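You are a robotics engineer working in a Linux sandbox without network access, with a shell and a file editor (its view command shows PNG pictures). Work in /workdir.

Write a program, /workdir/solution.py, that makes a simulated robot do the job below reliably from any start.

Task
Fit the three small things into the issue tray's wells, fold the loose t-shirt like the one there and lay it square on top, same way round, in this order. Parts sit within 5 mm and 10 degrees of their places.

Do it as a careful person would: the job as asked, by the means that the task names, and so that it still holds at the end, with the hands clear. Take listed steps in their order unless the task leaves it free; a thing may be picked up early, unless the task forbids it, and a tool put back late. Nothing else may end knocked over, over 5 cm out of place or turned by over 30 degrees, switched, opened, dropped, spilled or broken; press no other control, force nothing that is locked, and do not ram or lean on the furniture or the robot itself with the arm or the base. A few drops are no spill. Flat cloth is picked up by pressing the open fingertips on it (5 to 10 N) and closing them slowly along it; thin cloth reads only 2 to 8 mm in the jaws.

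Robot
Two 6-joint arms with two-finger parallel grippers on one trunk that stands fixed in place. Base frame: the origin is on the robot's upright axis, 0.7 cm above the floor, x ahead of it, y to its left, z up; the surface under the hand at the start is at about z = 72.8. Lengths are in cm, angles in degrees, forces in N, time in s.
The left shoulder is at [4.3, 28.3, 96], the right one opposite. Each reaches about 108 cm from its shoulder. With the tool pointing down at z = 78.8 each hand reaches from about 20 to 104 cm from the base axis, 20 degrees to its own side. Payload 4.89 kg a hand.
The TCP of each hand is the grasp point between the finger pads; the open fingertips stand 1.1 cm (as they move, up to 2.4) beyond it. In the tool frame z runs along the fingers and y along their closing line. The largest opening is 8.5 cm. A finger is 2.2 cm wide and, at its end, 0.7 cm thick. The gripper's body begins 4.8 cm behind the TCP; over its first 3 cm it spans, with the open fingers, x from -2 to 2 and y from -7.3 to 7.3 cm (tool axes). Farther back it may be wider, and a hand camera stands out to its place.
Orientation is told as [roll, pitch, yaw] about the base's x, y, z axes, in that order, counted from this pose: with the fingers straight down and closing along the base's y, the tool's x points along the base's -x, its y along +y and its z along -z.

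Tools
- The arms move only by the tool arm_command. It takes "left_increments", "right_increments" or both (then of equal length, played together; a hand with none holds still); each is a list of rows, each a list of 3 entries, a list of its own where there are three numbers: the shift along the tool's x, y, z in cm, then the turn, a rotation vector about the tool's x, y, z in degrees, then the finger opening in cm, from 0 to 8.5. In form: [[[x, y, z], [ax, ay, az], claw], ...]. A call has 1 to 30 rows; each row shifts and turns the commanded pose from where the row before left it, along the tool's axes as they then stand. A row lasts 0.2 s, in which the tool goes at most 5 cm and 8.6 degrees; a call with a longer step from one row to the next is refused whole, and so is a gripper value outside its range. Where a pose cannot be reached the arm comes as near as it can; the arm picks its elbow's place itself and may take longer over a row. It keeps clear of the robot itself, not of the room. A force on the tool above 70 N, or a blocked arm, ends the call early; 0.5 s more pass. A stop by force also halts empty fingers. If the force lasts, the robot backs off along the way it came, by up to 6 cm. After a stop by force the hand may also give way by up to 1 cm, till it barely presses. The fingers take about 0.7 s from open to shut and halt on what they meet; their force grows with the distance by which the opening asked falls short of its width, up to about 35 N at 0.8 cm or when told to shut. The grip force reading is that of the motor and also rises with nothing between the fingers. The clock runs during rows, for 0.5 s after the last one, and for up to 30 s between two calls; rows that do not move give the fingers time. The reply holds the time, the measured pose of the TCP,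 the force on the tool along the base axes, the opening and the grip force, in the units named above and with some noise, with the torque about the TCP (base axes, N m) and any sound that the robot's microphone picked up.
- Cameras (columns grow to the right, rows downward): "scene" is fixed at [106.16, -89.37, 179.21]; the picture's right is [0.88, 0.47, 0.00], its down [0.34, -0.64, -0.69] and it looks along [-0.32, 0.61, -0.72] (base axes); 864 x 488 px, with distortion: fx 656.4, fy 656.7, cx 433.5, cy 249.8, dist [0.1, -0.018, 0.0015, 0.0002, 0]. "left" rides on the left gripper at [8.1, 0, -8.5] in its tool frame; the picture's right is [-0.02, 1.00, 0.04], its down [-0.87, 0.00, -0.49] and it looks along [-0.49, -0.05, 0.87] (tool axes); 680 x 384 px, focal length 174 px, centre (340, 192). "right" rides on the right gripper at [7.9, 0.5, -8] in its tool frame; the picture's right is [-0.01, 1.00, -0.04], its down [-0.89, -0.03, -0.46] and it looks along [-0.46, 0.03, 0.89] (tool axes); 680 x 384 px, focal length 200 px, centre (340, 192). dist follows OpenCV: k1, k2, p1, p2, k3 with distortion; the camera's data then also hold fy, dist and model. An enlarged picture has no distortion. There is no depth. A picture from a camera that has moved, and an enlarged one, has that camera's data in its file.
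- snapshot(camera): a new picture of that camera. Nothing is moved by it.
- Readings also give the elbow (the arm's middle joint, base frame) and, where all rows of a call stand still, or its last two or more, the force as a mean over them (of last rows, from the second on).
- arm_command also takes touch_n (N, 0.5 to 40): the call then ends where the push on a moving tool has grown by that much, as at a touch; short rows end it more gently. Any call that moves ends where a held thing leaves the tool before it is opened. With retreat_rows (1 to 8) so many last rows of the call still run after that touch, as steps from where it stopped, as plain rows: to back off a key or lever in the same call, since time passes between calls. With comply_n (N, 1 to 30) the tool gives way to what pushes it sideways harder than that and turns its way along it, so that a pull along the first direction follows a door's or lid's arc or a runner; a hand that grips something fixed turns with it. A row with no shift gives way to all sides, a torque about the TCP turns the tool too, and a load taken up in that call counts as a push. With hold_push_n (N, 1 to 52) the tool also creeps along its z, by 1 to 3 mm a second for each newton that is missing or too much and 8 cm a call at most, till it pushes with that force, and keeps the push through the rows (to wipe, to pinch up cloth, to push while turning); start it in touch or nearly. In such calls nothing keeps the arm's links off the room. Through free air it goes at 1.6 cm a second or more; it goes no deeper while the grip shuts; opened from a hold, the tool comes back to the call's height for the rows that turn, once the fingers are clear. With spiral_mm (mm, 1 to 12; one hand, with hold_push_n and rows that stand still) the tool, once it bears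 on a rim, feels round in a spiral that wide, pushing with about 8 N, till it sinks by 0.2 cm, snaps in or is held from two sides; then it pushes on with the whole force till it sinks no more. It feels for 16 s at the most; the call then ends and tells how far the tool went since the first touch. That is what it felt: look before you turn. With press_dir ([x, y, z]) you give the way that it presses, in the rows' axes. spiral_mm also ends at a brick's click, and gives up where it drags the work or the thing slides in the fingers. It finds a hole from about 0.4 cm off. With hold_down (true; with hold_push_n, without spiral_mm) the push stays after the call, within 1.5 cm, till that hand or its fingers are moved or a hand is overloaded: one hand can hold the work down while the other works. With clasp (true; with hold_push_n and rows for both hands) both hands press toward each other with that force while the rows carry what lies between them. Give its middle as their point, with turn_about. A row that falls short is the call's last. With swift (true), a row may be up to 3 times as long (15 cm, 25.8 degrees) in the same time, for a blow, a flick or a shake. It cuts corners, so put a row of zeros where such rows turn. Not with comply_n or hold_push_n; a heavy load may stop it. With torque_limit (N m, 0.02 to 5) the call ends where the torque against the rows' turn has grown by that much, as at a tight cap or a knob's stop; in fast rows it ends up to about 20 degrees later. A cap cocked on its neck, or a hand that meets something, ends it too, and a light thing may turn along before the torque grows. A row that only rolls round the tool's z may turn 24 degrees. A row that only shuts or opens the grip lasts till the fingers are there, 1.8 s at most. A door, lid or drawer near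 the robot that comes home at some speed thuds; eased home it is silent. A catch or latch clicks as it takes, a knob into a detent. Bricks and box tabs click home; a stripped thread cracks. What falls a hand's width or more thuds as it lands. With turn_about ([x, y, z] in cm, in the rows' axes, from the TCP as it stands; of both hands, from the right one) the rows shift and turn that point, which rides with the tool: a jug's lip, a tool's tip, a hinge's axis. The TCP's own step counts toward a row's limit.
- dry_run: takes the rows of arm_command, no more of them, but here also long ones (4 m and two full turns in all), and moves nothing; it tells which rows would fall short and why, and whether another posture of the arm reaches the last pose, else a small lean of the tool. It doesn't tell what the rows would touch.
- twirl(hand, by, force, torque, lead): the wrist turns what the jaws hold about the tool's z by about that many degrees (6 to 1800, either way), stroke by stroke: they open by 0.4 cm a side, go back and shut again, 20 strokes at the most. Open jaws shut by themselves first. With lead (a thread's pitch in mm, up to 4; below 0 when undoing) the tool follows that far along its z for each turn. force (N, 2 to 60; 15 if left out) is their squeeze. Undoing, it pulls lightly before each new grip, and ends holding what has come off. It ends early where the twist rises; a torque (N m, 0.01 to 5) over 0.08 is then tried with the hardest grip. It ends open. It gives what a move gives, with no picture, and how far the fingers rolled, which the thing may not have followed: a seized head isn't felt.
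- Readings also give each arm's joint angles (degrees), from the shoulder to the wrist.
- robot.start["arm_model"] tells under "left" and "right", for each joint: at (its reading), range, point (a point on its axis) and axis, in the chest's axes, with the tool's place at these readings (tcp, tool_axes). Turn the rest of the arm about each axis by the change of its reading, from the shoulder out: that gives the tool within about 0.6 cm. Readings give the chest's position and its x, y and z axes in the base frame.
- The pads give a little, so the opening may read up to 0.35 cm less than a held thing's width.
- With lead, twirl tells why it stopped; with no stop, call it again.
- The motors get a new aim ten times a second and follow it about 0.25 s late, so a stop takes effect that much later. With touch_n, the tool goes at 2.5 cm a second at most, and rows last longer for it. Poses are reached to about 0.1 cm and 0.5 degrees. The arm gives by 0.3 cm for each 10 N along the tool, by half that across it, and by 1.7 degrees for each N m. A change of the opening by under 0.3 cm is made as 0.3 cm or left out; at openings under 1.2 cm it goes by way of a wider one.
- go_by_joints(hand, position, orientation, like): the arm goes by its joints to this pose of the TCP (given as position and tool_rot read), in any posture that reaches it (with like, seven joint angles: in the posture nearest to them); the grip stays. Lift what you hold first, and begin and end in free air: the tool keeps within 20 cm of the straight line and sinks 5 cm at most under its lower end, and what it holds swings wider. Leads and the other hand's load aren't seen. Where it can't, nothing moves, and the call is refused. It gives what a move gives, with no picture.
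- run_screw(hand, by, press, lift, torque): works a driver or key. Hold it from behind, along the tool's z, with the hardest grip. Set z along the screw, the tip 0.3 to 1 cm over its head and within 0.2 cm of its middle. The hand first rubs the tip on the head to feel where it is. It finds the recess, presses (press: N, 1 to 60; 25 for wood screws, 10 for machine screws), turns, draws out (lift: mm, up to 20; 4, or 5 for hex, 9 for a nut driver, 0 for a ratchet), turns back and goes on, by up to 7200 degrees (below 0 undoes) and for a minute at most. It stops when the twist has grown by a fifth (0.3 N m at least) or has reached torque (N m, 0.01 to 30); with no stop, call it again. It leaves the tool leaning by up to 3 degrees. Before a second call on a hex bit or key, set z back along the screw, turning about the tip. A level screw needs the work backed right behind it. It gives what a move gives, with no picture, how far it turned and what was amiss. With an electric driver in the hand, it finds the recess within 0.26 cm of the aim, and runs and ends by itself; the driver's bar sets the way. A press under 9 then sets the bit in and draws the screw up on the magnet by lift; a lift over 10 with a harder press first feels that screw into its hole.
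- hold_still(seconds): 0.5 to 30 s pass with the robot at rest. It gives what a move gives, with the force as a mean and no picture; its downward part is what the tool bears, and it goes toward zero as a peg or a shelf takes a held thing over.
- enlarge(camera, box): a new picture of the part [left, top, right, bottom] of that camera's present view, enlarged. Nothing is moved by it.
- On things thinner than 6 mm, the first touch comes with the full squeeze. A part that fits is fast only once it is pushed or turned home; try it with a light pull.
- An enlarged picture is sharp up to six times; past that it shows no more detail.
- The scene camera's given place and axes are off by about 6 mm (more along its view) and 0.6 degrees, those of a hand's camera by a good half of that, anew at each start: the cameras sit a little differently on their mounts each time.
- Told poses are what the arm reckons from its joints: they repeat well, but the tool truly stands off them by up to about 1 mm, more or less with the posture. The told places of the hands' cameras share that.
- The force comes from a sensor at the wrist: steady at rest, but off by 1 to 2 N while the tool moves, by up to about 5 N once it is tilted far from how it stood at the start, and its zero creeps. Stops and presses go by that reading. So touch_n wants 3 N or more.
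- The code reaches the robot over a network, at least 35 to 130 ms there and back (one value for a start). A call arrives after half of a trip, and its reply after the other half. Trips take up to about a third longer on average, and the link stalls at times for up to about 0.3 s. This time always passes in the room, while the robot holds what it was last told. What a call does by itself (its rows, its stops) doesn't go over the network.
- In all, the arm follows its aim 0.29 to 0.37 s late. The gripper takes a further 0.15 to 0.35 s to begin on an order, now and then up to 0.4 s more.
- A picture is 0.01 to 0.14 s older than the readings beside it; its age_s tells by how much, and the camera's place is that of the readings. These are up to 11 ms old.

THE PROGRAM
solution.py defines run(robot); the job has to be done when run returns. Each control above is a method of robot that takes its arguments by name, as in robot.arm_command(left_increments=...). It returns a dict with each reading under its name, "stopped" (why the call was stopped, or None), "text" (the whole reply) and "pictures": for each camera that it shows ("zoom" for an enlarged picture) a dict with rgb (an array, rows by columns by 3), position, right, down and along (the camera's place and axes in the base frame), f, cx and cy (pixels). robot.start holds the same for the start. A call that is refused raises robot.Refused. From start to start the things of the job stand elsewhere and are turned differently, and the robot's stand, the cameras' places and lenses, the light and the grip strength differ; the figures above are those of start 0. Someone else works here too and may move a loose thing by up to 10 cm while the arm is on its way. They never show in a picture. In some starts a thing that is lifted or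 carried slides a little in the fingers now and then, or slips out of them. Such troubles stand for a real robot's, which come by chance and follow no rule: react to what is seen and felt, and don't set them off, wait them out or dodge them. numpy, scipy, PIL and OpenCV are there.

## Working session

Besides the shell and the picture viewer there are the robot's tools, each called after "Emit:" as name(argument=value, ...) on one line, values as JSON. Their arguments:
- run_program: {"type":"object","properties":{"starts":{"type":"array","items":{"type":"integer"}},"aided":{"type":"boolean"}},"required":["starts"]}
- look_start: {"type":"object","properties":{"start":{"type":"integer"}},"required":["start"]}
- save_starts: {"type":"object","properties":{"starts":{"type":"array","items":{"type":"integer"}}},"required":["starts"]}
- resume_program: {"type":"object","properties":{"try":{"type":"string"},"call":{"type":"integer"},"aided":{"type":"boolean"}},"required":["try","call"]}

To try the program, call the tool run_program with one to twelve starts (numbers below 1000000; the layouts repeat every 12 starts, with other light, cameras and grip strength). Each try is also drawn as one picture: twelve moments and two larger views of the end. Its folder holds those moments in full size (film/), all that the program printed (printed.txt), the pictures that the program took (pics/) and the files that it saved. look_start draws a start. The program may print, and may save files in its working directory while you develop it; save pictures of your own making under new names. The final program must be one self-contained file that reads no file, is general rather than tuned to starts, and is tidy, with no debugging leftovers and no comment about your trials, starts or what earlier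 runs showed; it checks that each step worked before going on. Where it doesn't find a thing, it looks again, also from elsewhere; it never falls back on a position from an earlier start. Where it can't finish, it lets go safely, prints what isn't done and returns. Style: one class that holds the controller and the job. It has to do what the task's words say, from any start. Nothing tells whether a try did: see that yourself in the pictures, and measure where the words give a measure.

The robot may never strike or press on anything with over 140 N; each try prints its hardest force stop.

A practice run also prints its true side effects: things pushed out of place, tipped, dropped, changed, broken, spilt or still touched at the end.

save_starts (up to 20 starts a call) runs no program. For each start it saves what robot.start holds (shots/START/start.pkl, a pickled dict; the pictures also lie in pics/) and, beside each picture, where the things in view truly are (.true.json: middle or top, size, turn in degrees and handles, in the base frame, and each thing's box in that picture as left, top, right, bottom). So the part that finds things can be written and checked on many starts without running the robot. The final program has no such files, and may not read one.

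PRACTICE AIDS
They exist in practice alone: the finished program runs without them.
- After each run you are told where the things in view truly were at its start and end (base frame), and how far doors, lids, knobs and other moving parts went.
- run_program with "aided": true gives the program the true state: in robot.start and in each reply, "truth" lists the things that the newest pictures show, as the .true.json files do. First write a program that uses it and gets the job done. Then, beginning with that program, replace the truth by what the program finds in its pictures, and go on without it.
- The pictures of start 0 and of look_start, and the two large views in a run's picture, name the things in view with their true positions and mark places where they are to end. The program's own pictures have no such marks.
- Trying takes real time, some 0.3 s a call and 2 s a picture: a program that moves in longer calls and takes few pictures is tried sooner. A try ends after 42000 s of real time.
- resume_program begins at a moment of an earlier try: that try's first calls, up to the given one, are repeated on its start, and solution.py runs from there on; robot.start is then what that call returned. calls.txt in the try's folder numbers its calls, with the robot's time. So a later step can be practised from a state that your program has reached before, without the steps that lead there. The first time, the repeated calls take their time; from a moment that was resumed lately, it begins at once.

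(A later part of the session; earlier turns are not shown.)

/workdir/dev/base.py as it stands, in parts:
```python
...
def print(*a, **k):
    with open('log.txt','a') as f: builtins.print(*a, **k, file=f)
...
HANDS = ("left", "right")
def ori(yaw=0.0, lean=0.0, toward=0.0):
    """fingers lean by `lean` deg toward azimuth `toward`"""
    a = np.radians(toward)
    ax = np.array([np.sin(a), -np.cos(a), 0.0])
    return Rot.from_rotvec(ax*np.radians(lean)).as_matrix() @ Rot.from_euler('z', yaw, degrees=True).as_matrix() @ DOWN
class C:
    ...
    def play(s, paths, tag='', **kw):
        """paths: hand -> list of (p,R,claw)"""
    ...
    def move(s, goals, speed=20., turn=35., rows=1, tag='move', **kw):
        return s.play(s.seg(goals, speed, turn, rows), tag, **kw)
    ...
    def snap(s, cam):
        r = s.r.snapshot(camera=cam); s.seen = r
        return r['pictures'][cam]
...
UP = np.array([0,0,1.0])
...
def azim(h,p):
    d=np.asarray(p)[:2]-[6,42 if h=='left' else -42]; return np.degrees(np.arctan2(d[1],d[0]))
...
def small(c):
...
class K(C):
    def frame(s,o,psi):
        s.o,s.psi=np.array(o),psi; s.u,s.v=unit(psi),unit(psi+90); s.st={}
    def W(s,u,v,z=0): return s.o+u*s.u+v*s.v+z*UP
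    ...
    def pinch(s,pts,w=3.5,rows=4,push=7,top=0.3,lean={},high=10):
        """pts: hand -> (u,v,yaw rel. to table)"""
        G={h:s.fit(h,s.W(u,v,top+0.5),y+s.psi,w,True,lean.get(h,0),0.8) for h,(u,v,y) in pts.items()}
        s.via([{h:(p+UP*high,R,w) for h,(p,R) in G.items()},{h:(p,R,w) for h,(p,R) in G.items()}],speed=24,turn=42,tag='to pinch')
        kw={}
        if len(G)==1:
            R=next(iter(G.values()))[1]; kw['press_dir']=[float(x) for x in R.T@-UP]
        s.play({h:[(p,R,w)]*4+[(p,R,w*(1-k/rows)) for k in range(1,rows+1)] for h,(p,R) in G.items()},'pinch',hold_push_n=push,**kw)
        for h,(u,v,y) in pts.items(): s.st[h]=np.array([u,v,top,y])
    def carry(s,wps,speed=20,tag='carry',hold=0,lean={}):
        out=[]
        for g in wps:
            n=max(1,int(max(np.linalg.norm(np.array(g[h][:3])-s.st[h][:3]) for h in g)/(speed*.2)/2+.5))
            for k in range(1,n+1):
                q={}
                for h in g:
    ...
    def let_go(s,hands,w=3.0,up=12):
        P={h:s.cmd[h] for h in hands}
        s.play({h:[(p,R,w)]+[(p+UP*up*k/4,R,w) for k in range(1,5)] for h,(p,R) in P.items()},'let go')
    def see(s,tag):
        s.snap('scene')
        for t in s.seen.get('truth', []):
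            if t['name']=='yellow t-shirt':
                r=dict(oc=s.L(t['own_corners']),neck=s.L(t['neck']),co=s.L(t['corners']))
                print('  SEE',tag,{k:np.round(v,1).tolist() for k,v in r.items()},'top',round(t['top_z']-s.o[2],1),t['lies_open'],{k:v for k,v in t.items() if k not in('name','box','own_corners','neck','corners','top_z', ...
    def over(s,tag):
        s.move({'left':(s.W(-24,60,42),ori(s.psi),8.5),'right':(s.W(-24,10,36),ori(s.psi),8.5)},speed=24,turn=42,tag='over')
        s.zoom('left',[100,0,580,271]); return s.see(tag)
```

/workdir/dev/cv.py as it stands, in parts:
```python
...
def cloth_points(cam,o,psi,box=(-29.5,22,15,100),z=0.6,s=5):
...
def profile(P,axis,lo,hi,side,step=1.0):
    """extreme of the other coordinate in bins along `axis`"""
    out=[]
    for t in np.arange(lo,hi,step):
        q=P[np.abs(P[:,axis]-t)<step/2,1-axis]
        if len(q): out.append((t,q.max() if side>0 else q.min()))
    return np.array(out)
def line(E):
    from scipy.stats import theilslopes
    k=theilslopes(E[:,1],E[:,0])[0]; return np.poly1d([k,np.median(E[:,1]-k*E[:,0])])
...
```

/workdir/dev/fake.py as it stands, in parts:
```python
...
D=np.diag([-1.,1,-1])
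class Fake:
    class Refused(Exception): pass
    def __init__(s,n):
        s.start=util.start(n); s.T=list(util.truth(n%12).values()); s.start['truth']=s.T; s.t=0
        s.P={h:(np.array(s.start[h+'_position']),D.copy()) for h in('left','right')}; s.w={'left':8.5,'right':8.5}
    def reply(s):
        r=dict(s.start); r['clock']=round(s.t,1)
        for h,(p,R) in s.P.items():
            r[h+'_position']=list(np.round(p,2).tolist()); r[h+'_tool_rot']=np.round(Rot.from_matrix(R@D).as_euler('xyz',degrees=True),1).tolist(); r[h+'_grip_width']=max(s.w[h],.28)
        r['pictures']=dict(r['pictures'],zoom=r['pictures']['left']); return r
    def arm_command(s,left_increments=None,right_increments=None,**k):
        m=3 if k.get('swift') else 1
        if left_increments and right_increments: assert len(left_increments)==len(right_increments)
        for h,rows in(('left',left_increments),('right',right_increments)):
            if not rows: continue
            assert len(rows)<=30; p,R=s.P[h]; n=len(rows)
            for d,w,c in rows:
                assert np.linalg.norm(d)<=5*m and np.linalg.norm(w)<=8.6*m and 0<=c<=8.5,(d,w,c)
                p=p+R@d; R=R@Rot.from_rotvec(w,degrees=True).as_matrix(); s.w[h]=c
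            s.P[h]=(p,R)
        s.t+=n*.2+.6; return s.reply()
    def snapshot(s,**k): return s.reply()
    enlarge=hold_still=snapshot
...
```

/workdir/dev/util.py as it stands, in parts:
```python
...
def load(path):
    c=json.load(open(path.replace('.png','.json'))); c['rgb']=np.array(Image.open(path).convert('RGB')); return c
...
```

View /workdir/pics/o.png

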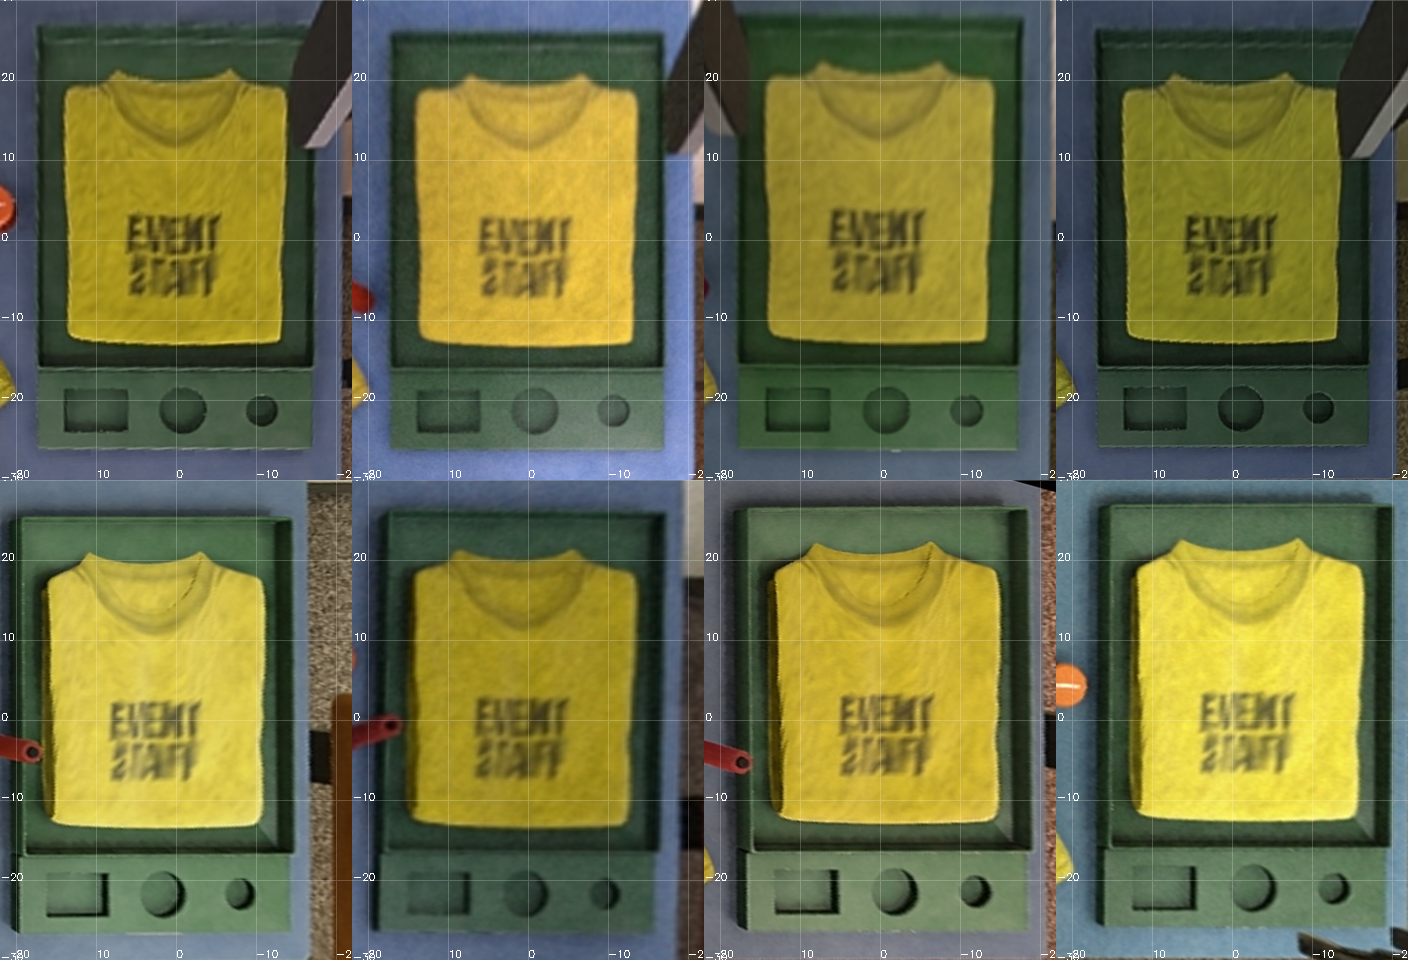

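```bash
cd /workdir && python3 - <<'EOF'
s=open('dev/base.py').read()
s=s.replace('''        for h,(u,v,y) in pts.items(): s.st[h]=np.array([u,v,top,y])
''','''        for h,(u,v,y) in pts.items(): s.st[h]=np.array([u,v,top,y])
        bad={h:pts[h] for h in pts if s.last[h+'_grip_width']<0.1}
        if bad and push<12:
            s.play({h:[(s.cmd[h][0]+UP*2,s.cmd[h][1],0)] for h in bad},'retry')
            for h in bad: s.snap(h)
            s.pinch(bad,w+1,rows+1,push+3,top,lean,2)
''')
s=s.replace("{'left':(s.W(-24,60,42),ori(s.psi),8.5),'right':(s.W(-24,10,36),ori(s.psi),8.5)}","{'left':(s.W(-14,58,40),ori(s.psi,8,s.psi),8.5),'right':(s.W(-4,0,36),ori(s.psi,12,s.psi),8.5)}")
s=s.replace("s.zoom('left',[100,0,580,271]); return","s.zoom('right' if tag=='S4' else 'left',[100,0,580,271]); return")
open('dev/base.py','w').write(s)
EOF
cat > dev/e4.py <<'EOF'
VAR={3:dict(mode='direct',w3=5),12:dict(mode='direct',w3=8,deep=1),24:dict(mode='direct',w3=6.5,lean4=45,tens=1.0),31:dict(mode='one',w3=6.5,deep=1,w4=7),
     38:dict(mode='two',w3=5,w4=7,in4=2.5),39:dict(mode='two',w3=7,w4=5,in4=2.5,deep=1),43:dict(mode='two',w3=6,w4=8,in4=2,lean4=45,tens=1.0,deep=1),
     45:dict(mode='two',w3=6,edge=4,w4=6,in4=1,tens=1.0),58:dict(mode='direct',w3=6.5,deep=1,peel=1),16:dict(mode='two',w3=6,edge=4,w4=7,in4=2.5,deep=1,peel=1),
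     49:dict(mode='direct',w3=8,push3=10,tens=1.0,deep=1),34:dict(mode='two',w3=6,w4=6,in4=4,ridge=1)}
def spread(c,V):
    w,rows=4.5,4
    t=c.see('start'); oc=t['oc']; l=oc[3]-oc[2]; l[2]=0; l/=np.linalg.norm(l); up=np.array([l[1],-l[0],0])
    mid=(oc[2]+oc[3])/2
    a,b=19,7.5
    p=mid-a*l+(16.5-b)*up; yaw=np.degrees(np.arctan2(up[1],up[0]))
    c.move({'right':(c.W(-24,0,30),ori(0),w)},speed=24,turn=42)
    c.pinch({'left':(p[0],p[1],yaw)},w,rows,top=0.3)
    c.carry([{'left':(p[0]-6,p[1]+6,12,yaw+10)},{'left':(-22,62,18,yaw+60)}],speed=24)
    t=c.see('shoulder up'); oc=t['oc']; l=oc[0]-oc[1]; l[2]=0; l/=np.linalg.norm(l); dn=np.array([l[1],-l[0],0])
    for back in np.arange(2.0,12,.5):
        q=oc[1]+2.3*l-back*dn
        if np.linalg.norm(c.W(*q)[:2]-[6,-42])<104.5: break
    y=azim('right',c.W(*q))-c.psi
    c.pinch({'right':(q[0],q[1],y)},w,rows)
    D=70-back-b-2; vr=23+back; vl=vr+D
    c.carry([{'left':(-24,72,30,80),'right':(-5,34,25,-40)},{'left':(-30,vl,40,90),'right':(-30,vr,40,-85)},{'left':(-42,vl,40,90),'right':(-42,vr,40,-85)}],speed=24)
    if min(c.last[h+'_grip_width'] for h in HANDS)<0.1: return
    d=10
    c.carry([{'left':(-38,vl,d,90),'right':(-38,vr,d,-85)},{'left':(-d+4,vl,d,90),'right':(-d+7,vr,d,-85)},{'left':(1.5,vl,1.5,90),'right':(5,vr,1.5,-85)}],speed=22)
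    c.let_go(HANDS)
    return c.over('S1')
def marks(c,f,**k): return f(cloth_points(c.seenzoom,c.o,c.psi,**k))
def sides(c,V,t):
    far,hem,_=marks(c,spread_marks); qu=far(hem(-4)+3)-11.5
    p=t['neck']+[13.3,-2.8,0]; q=[qu,hem(qu)+2.5]; print('sides',p,q,t['oc'][1])
    c.pinch({'left':(p[0],p[1],90),'right':(q[0],q[1],-90)},5,5)
    D=np.hypot(p[0]-q[0],p[1]-q[1])+2*V.get('tens',0.4); vl,vr=55.2+D/2,55.2-D/2
    both=lambda u,z:{'left':(u,vl,z,90),'right':(u,vr,z,-90)}
    c.carry([both(-8,25),both(-4,50),both(5,54)],speed=22,hold=2); c.see('up')
    if V.get('deep'):
        c.carry([both(-8,42),both(-29,21)],speed=15); c.see('flap laid')
        c.carry([both(-15,19),both(-3,9),both(1.5,2)],speed=15); c.see('laid')
    else:
        c.carry([both(-8,43),both(-25,26)],speed=15); c.see('flap laid')
        c.carry([both(-12,17),both(-3,8),both(1.5,2)],speed=15); c.see('laid')
    c.let_go(HANDS)
    return c.over('S2')
def to_pile(c,V,yaw):
    L={'right':V.get('lean4',0)}
    c.carry([{'right':(-4,30,42,yaw)},{'right':(5,0,42,yaw)}],speed=20); c.see('carried')
    c.carry([{'right':(20,0,38,yaw)}],speed=15); c.see('far')
    c.carry([{'right':(10,0,28,yaw)}],speed=15,lean=L); c.see('touch')
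    c.carry([{'right':(-1,0,17,yaw)}],speed=15,lean=L); c.see('half')
    c.carry([{'right':(-11.5,0,4.5,yaw)}],speed=15,lean=L); c.see('down')
    c.let_go(['right'],w=4)
    c.over('S4')
def half(c,V):
    far,near,hem,(e,cu,top)=marks(c,strip_marks); vm=top-35.5; print('strip',far(25),far(88),near(25),near(88),hem,cu,top)
    um=(far(vm)+near(vm))/2; w=V['w3']
    if V['mode']!='two':
        c.move({'left':(c.W(-30,95,25),ori(-50,40,-50),8.5)},speed=24,turn=42)
        c.pinch({'right':(um,vm,0)},w,6,top=0.6,push=V.get('push3',7)); c.snap('right')
        k=V.get('peel',0)
        c.carry([{'right':(um,vm+6*k,15,0)}],speed=15); c.see('lift1')
        c.carry([{'right':(um,vm+6*k,41,0)}],speed=20); c.see('lift2'); c.snap('left')
        if V['mode']=='direct': return to_pile(c,V,-90)
        c.carry([{'right':(8,45,37,-90)},{'right':(-22,45,2.5,-90)}],speed=15); c.let_go(['right'],w=4)
    else:
        d=V.get('edge',2.5); r=(far(vm)-near(vm))/2-d
        c.move({'left':(c.W(um-r-6,vm+8,20),ori(c.psi,15,c.psi),w)},speed=24,turn=42)
        c.pinch({'right':(um+r,vm,0),'left':(um-r,vm,0)},w,6,top=0.6,lean={'left':20}); c.snap('right')
        def pair(u,v,z,a):
            s,k=np.sin(np.radians(a))*r,np.cos(np.radians(a))*r
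            return {'right':(u+k,v+s,z,a),'left':(u-k,v-s,z,a)}
        c.carry([pair(um,vm,15,0)],speed=15,lean={'left':20}); c.see('lift1')
        c.carry([pair(um,vm,39,0)],speed=20,lean={'left':20}); c.see('lift2')
        c.carry([pair(um,vm,39,-30),pair(um,vm,39,-60),pair(um,52,39,-90),pair(8,50,37,-90)],speed=15,lean={'left':20}); c.see('turned')
        c.carry([pair(-4,50,26,-90),pair(-24,50,2.5,-90)],speed=15,lean={'left':20,'right':20}); c.let_go(HANDS,w=4)
    c.over('S3')
    P=cloth_points(c.seenzoom,c.o,c.psi,z=1.2); v0,v1=np.percentile(P[:,1],[2,98]); e=line(profile(P,1,v0+2,v1-2,-1)); Q=P[P[:,0]<e(P[:,1])+8]; vm=(Q[:,1].min()+Q[:,1].max())/2
    a=-np.degrees(np.arctan(e[1])); print('package',e(vm),vm,a)
    c.move({'left':(c.W(-30,95,25),ori(-50,40,-50),8.5)},speed=24,turn=42)
    y=0 if V.get('ridge') else -90
    c.pinch({'right':(e(vm)+V.get('in4',2.5),vm,y+a)},V['w4'],6,top=1.0); c.snap('right')
    k=V.get('peel',0)
    c.carry([{'right':(e(vm)+4+8*k,vm,15,y)}],speed=15); c.see('lift3')
    c.carry([{'right':(e(vm)+10+18*k,vm,41,y)}],speed=20); c.see('lift4'); c.snap('left')
    to_pile(c,V,y)
class K2(K):
    def zoom(s,*a): s.seenzoom=K.zoom(s,*a); return s.seenzoom
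def run(robot):
    n=int(os.getcwd().split('start')[-1]); V=VAR[n]
    c = K2(robot); c.frame(*small(c))
    t=spread(c,V)
    if t is None or t['oc'][1][0]<-5 or t['neck'][1]<75: return
    t=sides(c,V,t)
    half(c,V)
EOF
cat dev/base.py dev/cv.py dev/e4.py > solution.py
python3 - <<'EOF'
s=open('/workdir/dev/fake.py').read()
s=s.replace("zoom=r['pictures']['left'])","zoom=Z)").replace("class Fake:","import glob\nZ=util.load(sorted(glob.glob('/workdir/runs/007_start10/pics/*zoom.png'))[1])\nclass Fake:")
open('/workdir/dev/fake.py','w').write(s)
EOF
python3 dev/fake.py 3 12 24 31 38 39 43 45 58 16 49 34 | cut -c1-330
```

```text
3 ok 130.4 ['UNREACH left [112.37044663  -2.42738847  74.3       ] -18.080900583893907']
12 ok 130.2 ['UNREACH left [111.65948806  -3.09654357  73.6       ] -18.117478153842924']
24 ok 131.2 ['UNREACH left [111.65948806  -3.09654357  73.6       ] -18.117478153842924']
31 ok 151.6 ['UNREACH left [111.72144646  -0.24367646  75.1       ] -16.66012513812322']
38 ok 152.2 ['UNREACH left [110.11665513  -8.99757047  74.3       ] -19.18307675605348']
39 ok 153.8 ['UNREACH left [112.37044663  -2.42738847  74.3       ] -18.080900583893907']
43 ok 154.2 ['UNREACH left [111.72144646  -0.24367646  75.1       ] -16.66012513812322']
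45 ok 152.4 ['UNREACH left [112.09238158  -4.60307996  74.        ] -19.19501418285438']
58 ok 131.8 ['UNREACH left [111.40712911  -0.99627119  73.7       ] -16.64925481537402']
16 ok 153.4 ['UNREACH left [111.83478696   2.40639143  73.4       ] -15.661731356662443']
49 ok 129.4 ['UNREACH left [110.47665929   3.76748593  75.        ] -14.344080483196322']
34 ok 153.2 ['UNREACH left [111.40712911  -0.99627119  73.7       ] -16.64925481537402']
```

```bash
cd /workdir && cat dev/base.py && cat dev/cv.py
```

```text
import time, os, json, pickle
import numpy as np
from scipy.spatial.transform import Rotation as Rot, Slerp
import builtins
def print(*a, **k):
    with open('log.txt','a') as f: builtins.print(*a, **k, file=f)
DOWN = np.diag([-1.0, 1.0, -1.0])
HANDS = ("left", "right")
def ori(yaw=0.0, lean=0.0, toward=0.0):
    """fingers lean by `lean` deg toward azimuth `toward`"""
    a = np.radians(toward)
    ax = np.array([np.sin(a), -np.cos(a), 0.0])
    return Rot.from_rotvec(ax*np.radians(lean)).as_matrix() @ Rot.from_euler('z', yaw, degrees=True).as_matrix() @ DOWN
class C:
    def __init__(s, robot):
        s.r = robot; s.last = robot.start; s.n = 0
        s.cmd = {h: s.pose(h) for h in HANDS}
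        s.claw = {h: min(8.5, s.last[h+'_grip_width']) for h in HANDS}
        for h in HANDS:
            if s.claw[h] < 1.5 and s.last[h+'_grasp_force']>5: s.claw[h] = 0.0
        s.t0 = time.time()
    def pose(s, h):
        return np.array(s.last[h+'_position'], float), Rot.from_euler('xyz', s.last[h+'_tool_rot'], degrees=True).as_matrix() @ DOWN
    def log(s, tag, hands=HANDS):
        l = s.last
        print(f"[{time.time()-s.t0:6.1f} t={l['clock']}] {tag} stop={l['stopped']}", *[f"\n     {h[0]} {l[h+'_position']} {l[h+'_tool_rot']} F{l[h+'_wrist_force']} w{l[h+'_grip_width']} g{l[h+'_grasp_force']} cmd{np.round(s.cmd[h][0],2)}" for h in hands])
    def play(s, paths, tag='', **kw):
        """paths: hand -> list of (p,R,claw)"""
        n = len(next(iter(paths.values())))
        for i in range(0, n, 30):
            args = {}
            for h, path in paths.items():
                p, R = s.cmd[h]; rows = []
                for q, Q, c in path[i:i+30]:
                    rows.append([[float(v) for v in R.T@(q-p)], [float(v) for v in Rot.from_matrix(R.T@Q).as_rotvec(degrees=True)], float(np.clip(c,0,8.5))])
                    p, R = np.array(q,float), Q; s.claw[h] = c
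                s.cmd[h] = (p, R); args[h+'_increments'] = rows
            s.last = s.r.arm_command(**args, **kw)
            s.log(tag, list(paths))
            note = s.last['text'].split('chest axes')[1].split('\n')[1:]
            if note and not s.last['stopped']: print('     NOTE', note)
            for h in paths:
                p, R = s.pose(h)
                if s.last['stopped'] or 'hold_push_n' in kw or np.linalg.norm(p-s.cmd[h][0]) > 1.0:
                    far = Rot.from_matrix(R@s.cmd[h][1].T).magnitude() > 0.025
                    s.cmd[h] = (p, R if far else s.cmd[h][1])
            if s.last['stopped']: return False
        return True
    def seg(s, goals, speed=20., turn=35., rows=1, frm=None):
        full = {}; n = rows
        for h, g in goals.items():
            p0, R0, c0 = frm[h] if frm else (*s.cmd[h], s.claw[h])
            g = tuple(g)+(None,)*(3-len(g))
            p = p0 if g[0] is None else np.array(g[0], float); R = R0 if g[1] is None else g[1]; c = c0 if g[2] is None else g[2]
            w = Rot.from_matrix(R@R0.T).as_rotvec()
            full[h] = (p0, R0, c0, p, w, c)
            n = max(n, int(np.ceil(np.linalg.norm(p-p0)/(speed*.2))), int(np.ceil(np.degrees(np.linalg.norm(w))/(turn*.2))))
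        return {h: [(p0+(p-p0)*k/n, Rot.from_rotvec(w*k/n).as_matrix()@R0, c0+(c-c0)*k/n) for k in range(1, n+1)] for h, (p0, R0, c0, p, w, c) in full.items()}
    def move(s, goals, speed=20., turn=35., rows=1, tag='move', **kw):
        return s.play(s.seg(goals, speed, turn, rows), tag, **kw)
    def via(s, wps, speed=20., turn=35., tag='via', **kw):
        out = {h: [] for h in wps[0]}; frm = None
        for g in wps:
            sg = s.seg(g, speed, turn, 1, frm)
            for h in out: out[h] += sg[h]
            frm = {h: out[h][-1] for h in out}
        return s.play(out, tag, **kw)
    def snap(s, cam):
        r = s.r.snapshot(camera=cam); s.seen = r
        return r['pictures'][cam]
    def zoom(s, cam, box):
        r = s.r.enlarge(camera=cam, box=box); s.seen = r
        return r['pictures']['zoom']
    def shirt(s):
        for t in s.seen.get('truth', []):
            if t['name']=='yellow t-shirt': print('   TRUTH', {k:v for k,v in t.items() if k not in('name','box')}); return t
def unit(deg): return np.array([np.cos(np.radians(deg)), np.sin(np.radians(deg)), 0.0])
UP = np.array([0,0,1.0])
def tip_len(w): return 2.4-5.7*(0.9945-np.sqrt(1-((w/2-0.6)/5.7)**2))
def slack(h, p, R):
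    s = 1 if h=='left' else -1
    z = R[:,2]; W = np.asarray(p)-24.2*z
    d = W[:2]-[6,42*s]; D = np.linalg.norm(d)
    a = np.degrees(np.arctan2(d[1],d[0])+s*np.arcsin(13.4/D))
    e, n = unit(a), unit(a+90)
    a5 = np.cross(z,n); a5/=np.linalg.norm(a5)
    return 81.7-np.hypot(np.sqrt(D*D-13.4**2)-10*a5@e, W[2]-96-10*a5[2])
def azim(h,p):
    d=np.asarray(p)[:2]-[6,42 if h=='left' else -42]; return np.degrees(np.arctan2(d[1],d[0]))
def things(c):
    T={}
    for cam in ('scene','left','right'):
        c.snap(cam)
        for t in c.seen['truth']: T[t['name']]=t
    return T
def small(c):
    c.move({'left': ([72,22,118], ori(0), 8.5), 'right': ([72,-40,112], ori(0), 8.5)})
    T = things(c); tray=T['issue tray']; z0=tray['foot_top_z'][0]; psi=tray['yaw']+90
    oc=np.array(T['yellow t-shirt']['own_corners']); hh=oc[0]-oc[1]; psi=np.degrees(np.arctan2(hh[1],hh[0]))-90
    c.move({'left': ([55,60,110],)})
    o=np.array([*tray['centre'][:2],z0]); u,v=unit(psi),unit(psi+90)
    for name,vv,w,h in (('earpiece case',-1,5.4,0.7),('log book',10,5.0,0.6),('torch',-11,2.8,5.0))[::-1]:
        well=o-21.5*u+vv*v
        t=T[name]
        for k in range(3):
            p=np.array([*t['centre'][:2],z0+h]); yaw=0; lean=0; tw=azim('right',p); dy=0
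            if name=='log book':
                yaw=t['yaw']+180; tw=yaw; dy=psi+90-yaw
            else: yaw=tw
            while slack('right',p+[0,0,12]-ori(yaw,lean,tw)[:,2]*2,ori(yaw,lean,tw))<1 and lean<45: lean+=1
            R=ori(yaw,lean,tw); g=p-R[:,2]*tip_len(w)+UP*1.1*np.sin(np.radians(lean))
            c.move({'right':(g+[0,0,12],R,min(8.5,w+2.5))},tag='hover '+name)
            c.snap('right')
            t2=[q for q in c.seen['truth'] if q['name']==name]
            if not t2 or np.linalg.norm(np.subtract(t2[0]['centre'],t['centre']))<0.2: break
            print('MOVED',t,t2); t=t2[0]
        c.move({'right':(g,)})
        c.move({'right':(None,None,w-1.0)},tag='grip')
        c.move({'right':(g+[0,0,12],)}); c.snap('right')
        Q=Rot.from_euler('z',dy,degrees=True).as_matrix()
        g2=well+Q@(g-[p[0],p[1],z0])
        c.via([{'right':(g2+[0,0,12],Q@R)},{'right':(g2+[0,0,2.2],)}]); c.snap('right')
        print([(q['centre'],q['yaw'],q['tilt']) for q in c.seen['truth'] if q['name']==name], well)
        c.move({'right':(g2+[0,0,0],)},speed=1.5,touch_n=4,tag='seat')
        print('seat height',c.pose('right')[0][2]-g2[2])
        c.move({'right':(None,None,w+1.2)},tag='open')
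        c.move({'right':(g2+[0,0,13],)}); c.snap('right')
        print([(q['centre'],q['yaw'],q['tilt']) for q in c.seen['truth'] if q['name']==name], well)
    return o,psi

class K(C):
    def frame(s,o,psi):
        s.o,s.psi=np.array(o),psi; s.u,s.v=unit(psi),unit(psi+90); s.st={}
    def W(s,u,v,z=0): return s.o+u*s.u+v*s.v+z*UP
    def L(s,p):
        d=np.asarray(p)-s.o; return np.stack([d@s.u,d@s.v,d@UP],-1)
    def fit(s,h,tip,yaw,w,along=False,lean=0,margin=1.2):
        tw=azim(h,tip)
        if along: tw = yaw if np.cos(np.radians(tw-yaw))>0 else yaw+180
        top = 50 if tip[2]<s.o[2]+10 else 80
        best=None
        for l in np.arange(lean,top+.1,0.5):
            R=ori(yaw,l,tw); p=tip-R[:,2]*tip_len(w)+UP*1.1*np.sin(np.radians(l)); k=slack(h,p,R)
            if best is None or k>best[0]: best=(k,p,R)
            if k>margin: break
        if best[0]<0.2: print('UNREACH',h,tip,best[0])
        return best[1:]
    def pinch(s,pts,w=3.5,rows=4,push=7,top=0.3,lean={},high=10):
        """pts: hand -> (u,v,yaw rel. to table)"""
        G={h:s.fit(h,s.W(u,v,top+0.5),y+s.psi,w,True,lean.get(h,0),0.8) for h,(u,v,y) in pts.items()}
        s.via([{h:(p+UP*high,R,w) for h,(p,R) in G.items()},{h:(p,R,w) for h,(p,R) in G.items()}],speed=24,turn=42,tag='to pinch')
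        kw={}
        if len(G)==1:
            R=next(iter(G.values()))[1]; kw['press_dir']=[float(x) for x in R.T@-UP]
        s.play({h:[(p,R,w)]*4+[(p,R,w*(1-k/rows)) for k in range(1,rows+1)] for h,(p,R) in G.items()},'pinch',hold_push_n=push,**kw)
        for h,(u,v,y) in pts.items(): s.st[h]=np.array([u,v,top,y])
        bad={h:pts[h] for h in pts if s.last[h+'_grip_width']<0.1}
        if bad and push<12:
            s.play({h:[(s.cmd[h][0]+UP*2,s.cmd[h][1],0)] for h in bad},'retry')
            for h in bad: s.snap(h)
            s.pinch(bad,w+1,rows+1,push+3,top,lean,2)
    def carry(s,wps,speed=20,tag='carry',hold=0,lean={}):
        out=[]
        for g in wps:
            n=max(1,int(max(np.linalg.norm(np.array(g[h][:3])-s.st[h][:3]) for h in g)/(speed*.2)/2+.5))
            for k in range(1,n+1):
                q={}
                for h in g:
                    a=s.st[h]+(np.array(g[h][:4])-s.st[h])*k/n
                    w=g[h][4] if len(g[h])>4 else None
                    q[h]=(*s.fit(h,s.W(*a[:3]),a[3]+s.psi,0,lean=lean.get(h,0)),w)
                out.append(q)
            for h in g: s.st[h]=np.array(g[h][:4],float)
        s.via(out+[out[-1]]*hold,speed=min(24.5,speed*1.3),turn=42,tag=tag)
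    def let_go(s,hands,w=3.0,up=12):
        P={h:s.cmd[h] for h in hands}
        s.play({h:[(p,R,w)]+[(p+UP*up*k/4,R,w) for k in range(1,5)] for h,(p,R) in P.items()},'let go')
    def see(s,tag):
        s.snap('scene')
        for t in s.seen.get('truth', []):
            if t['name']=='yellow t-shirt':
                r=dict(oc=s.L(t['own_corners']),neck=s.L(t['neck']),co=s.L(t['corners']))
                print('  SEE',tag,{k:np.round(v,1).tolist() for k,v in r.items()},'top',round(t['top_z']-s.o[2],1),t['lies_open'],{k:v for k,v in t.items() if k not in('name','box','own_corners','neck','corners','top_z','lies_open','centre')}); return r
    def over(s,tag):
        s.move({'left':(s.W(-14,58,40),ori(s.psi,8,s.psi),8.5),'right':(s.W(-4,0,36),ori(s.psi,12,s.psi),8.5)},speed=24,turn=42,tag='over')
        s.zoom('right' if tag=='S4' else 'left',[100,0,580,271]); return s.see(tag)
import cv2
from scipy import ndimage as ndi
def project(cam,P):
    P=np.asarray(P,float)-np.asarray(cam['position'])
    z=P@np.asarray(cam['along']); zz=np.maximum(z,1e-3)
    return np.stack([cam['f']*(P@np.asarray(cam['right']))/zz+cam['cx'],cam['f']*(P@np.asarray(cam['down']))/zz+cam['cy']],-1)
def cloth_points(cam,o,psi,box=(-29.5,22,15,100),z=0.6,s=5):
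    us=np.arange(box[0],box[1],1/s); vs=np.arange(box[2],box[3],1/s); U,V=np.meshgrid(us,vs,indexing='ij')
    uv=project(cam,o+U[...,None]*unit(psi)+V[...,None]*unit(psi+90)+z*UP).astype(np.float32)-.5
    im=cv2.GaussianBlur(cv2.remap(np.ascontiguousarray(cam['rgb']),uv[...,0],uv[...,1],cv2.INTER_LINEAR).astype(np.float32),(0,0),1)
    y=(im[...,:2].min(-1)-im[...,2])/(im.sum(-1)+30)
    if (y>0.13).sum()<100: return None
    m=ndi.binary_opening(y>0.45*np.median(y[y>0.13]),iterations=2)
    lab,n=ndi.label(m); m=ndi.binary_fill_holes(lab==1+np.argmax(np.bincount(lab.ravel())[1:]))
    return np.stack([U[m],V[m]],-1)
def profile(P,axis,lo,hi,side,step=1.0):
    """extreme of the other coordinate in bins along `axis`"""
    out=[]
    for t in np.arange(lo,hi,step):
        q=P[np.abs(P[:,axis]-t)<step/2,1-axis]
        if len(q): out.append((t,q.max() if side>0 else q.min()))
    return np.array(out)
def line(E):
    from scipy.stats import theilslopes
    k=theilslopes(E[:,1],E[:,0])[0]; return np.poly1d([k,np.median(E[:,1]-k*E[:,0])])
def neck(P,guess,span=5):
    E=profile(P,0,guess-12-span,guess+12+span,1,0.4); best=None
    a=np.linspace(-11,11,45); model=np.interp(np.abs(a),[0,4,7.4,9.4,13],[-2.6,-2.0,0,-0.8,-2.3])
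    for c in np.arange(guess-span,guess+span,0.2):
        d=np.interp(c+a,E[:,0],E[:,1])-model; f=np.polyfit(a,d,1); e=np.mean(np.abs(d-np.polyval(f,a)))+abs(f[0])
        if best is None or e<best[0]: best=(e,c,f[1])
    return best
def spread_marks(P):
    v0,v1=np.percentile(P[:,1],[1,99.9])
    far=line(profile(P,1,v0+6,v0+38,1))
    e,cu,cv_=neck(P,far(v1)-25)
    hem=line(profile(P,0,far(v0)-22,far(v0)-6,-1))
    return far,hem,(e,cu,cv_)
def strip_marks(P):
    v0,v1=np.percentile(P[:,1],[1,99.9])
    far=line(profile(P,1,v0+4,v1-6,1)); near=line(profile(P,1,v0+4,v1-6,-1))
    e,cu,cv_=neck(P,(far(v1)+near(v1))/2,3)
    hem=np.median(profile(P,0,near(v0)+2,far(v0)-2,-1)[:,1])
    return far,near,hem,(e,cu,cv_)
```

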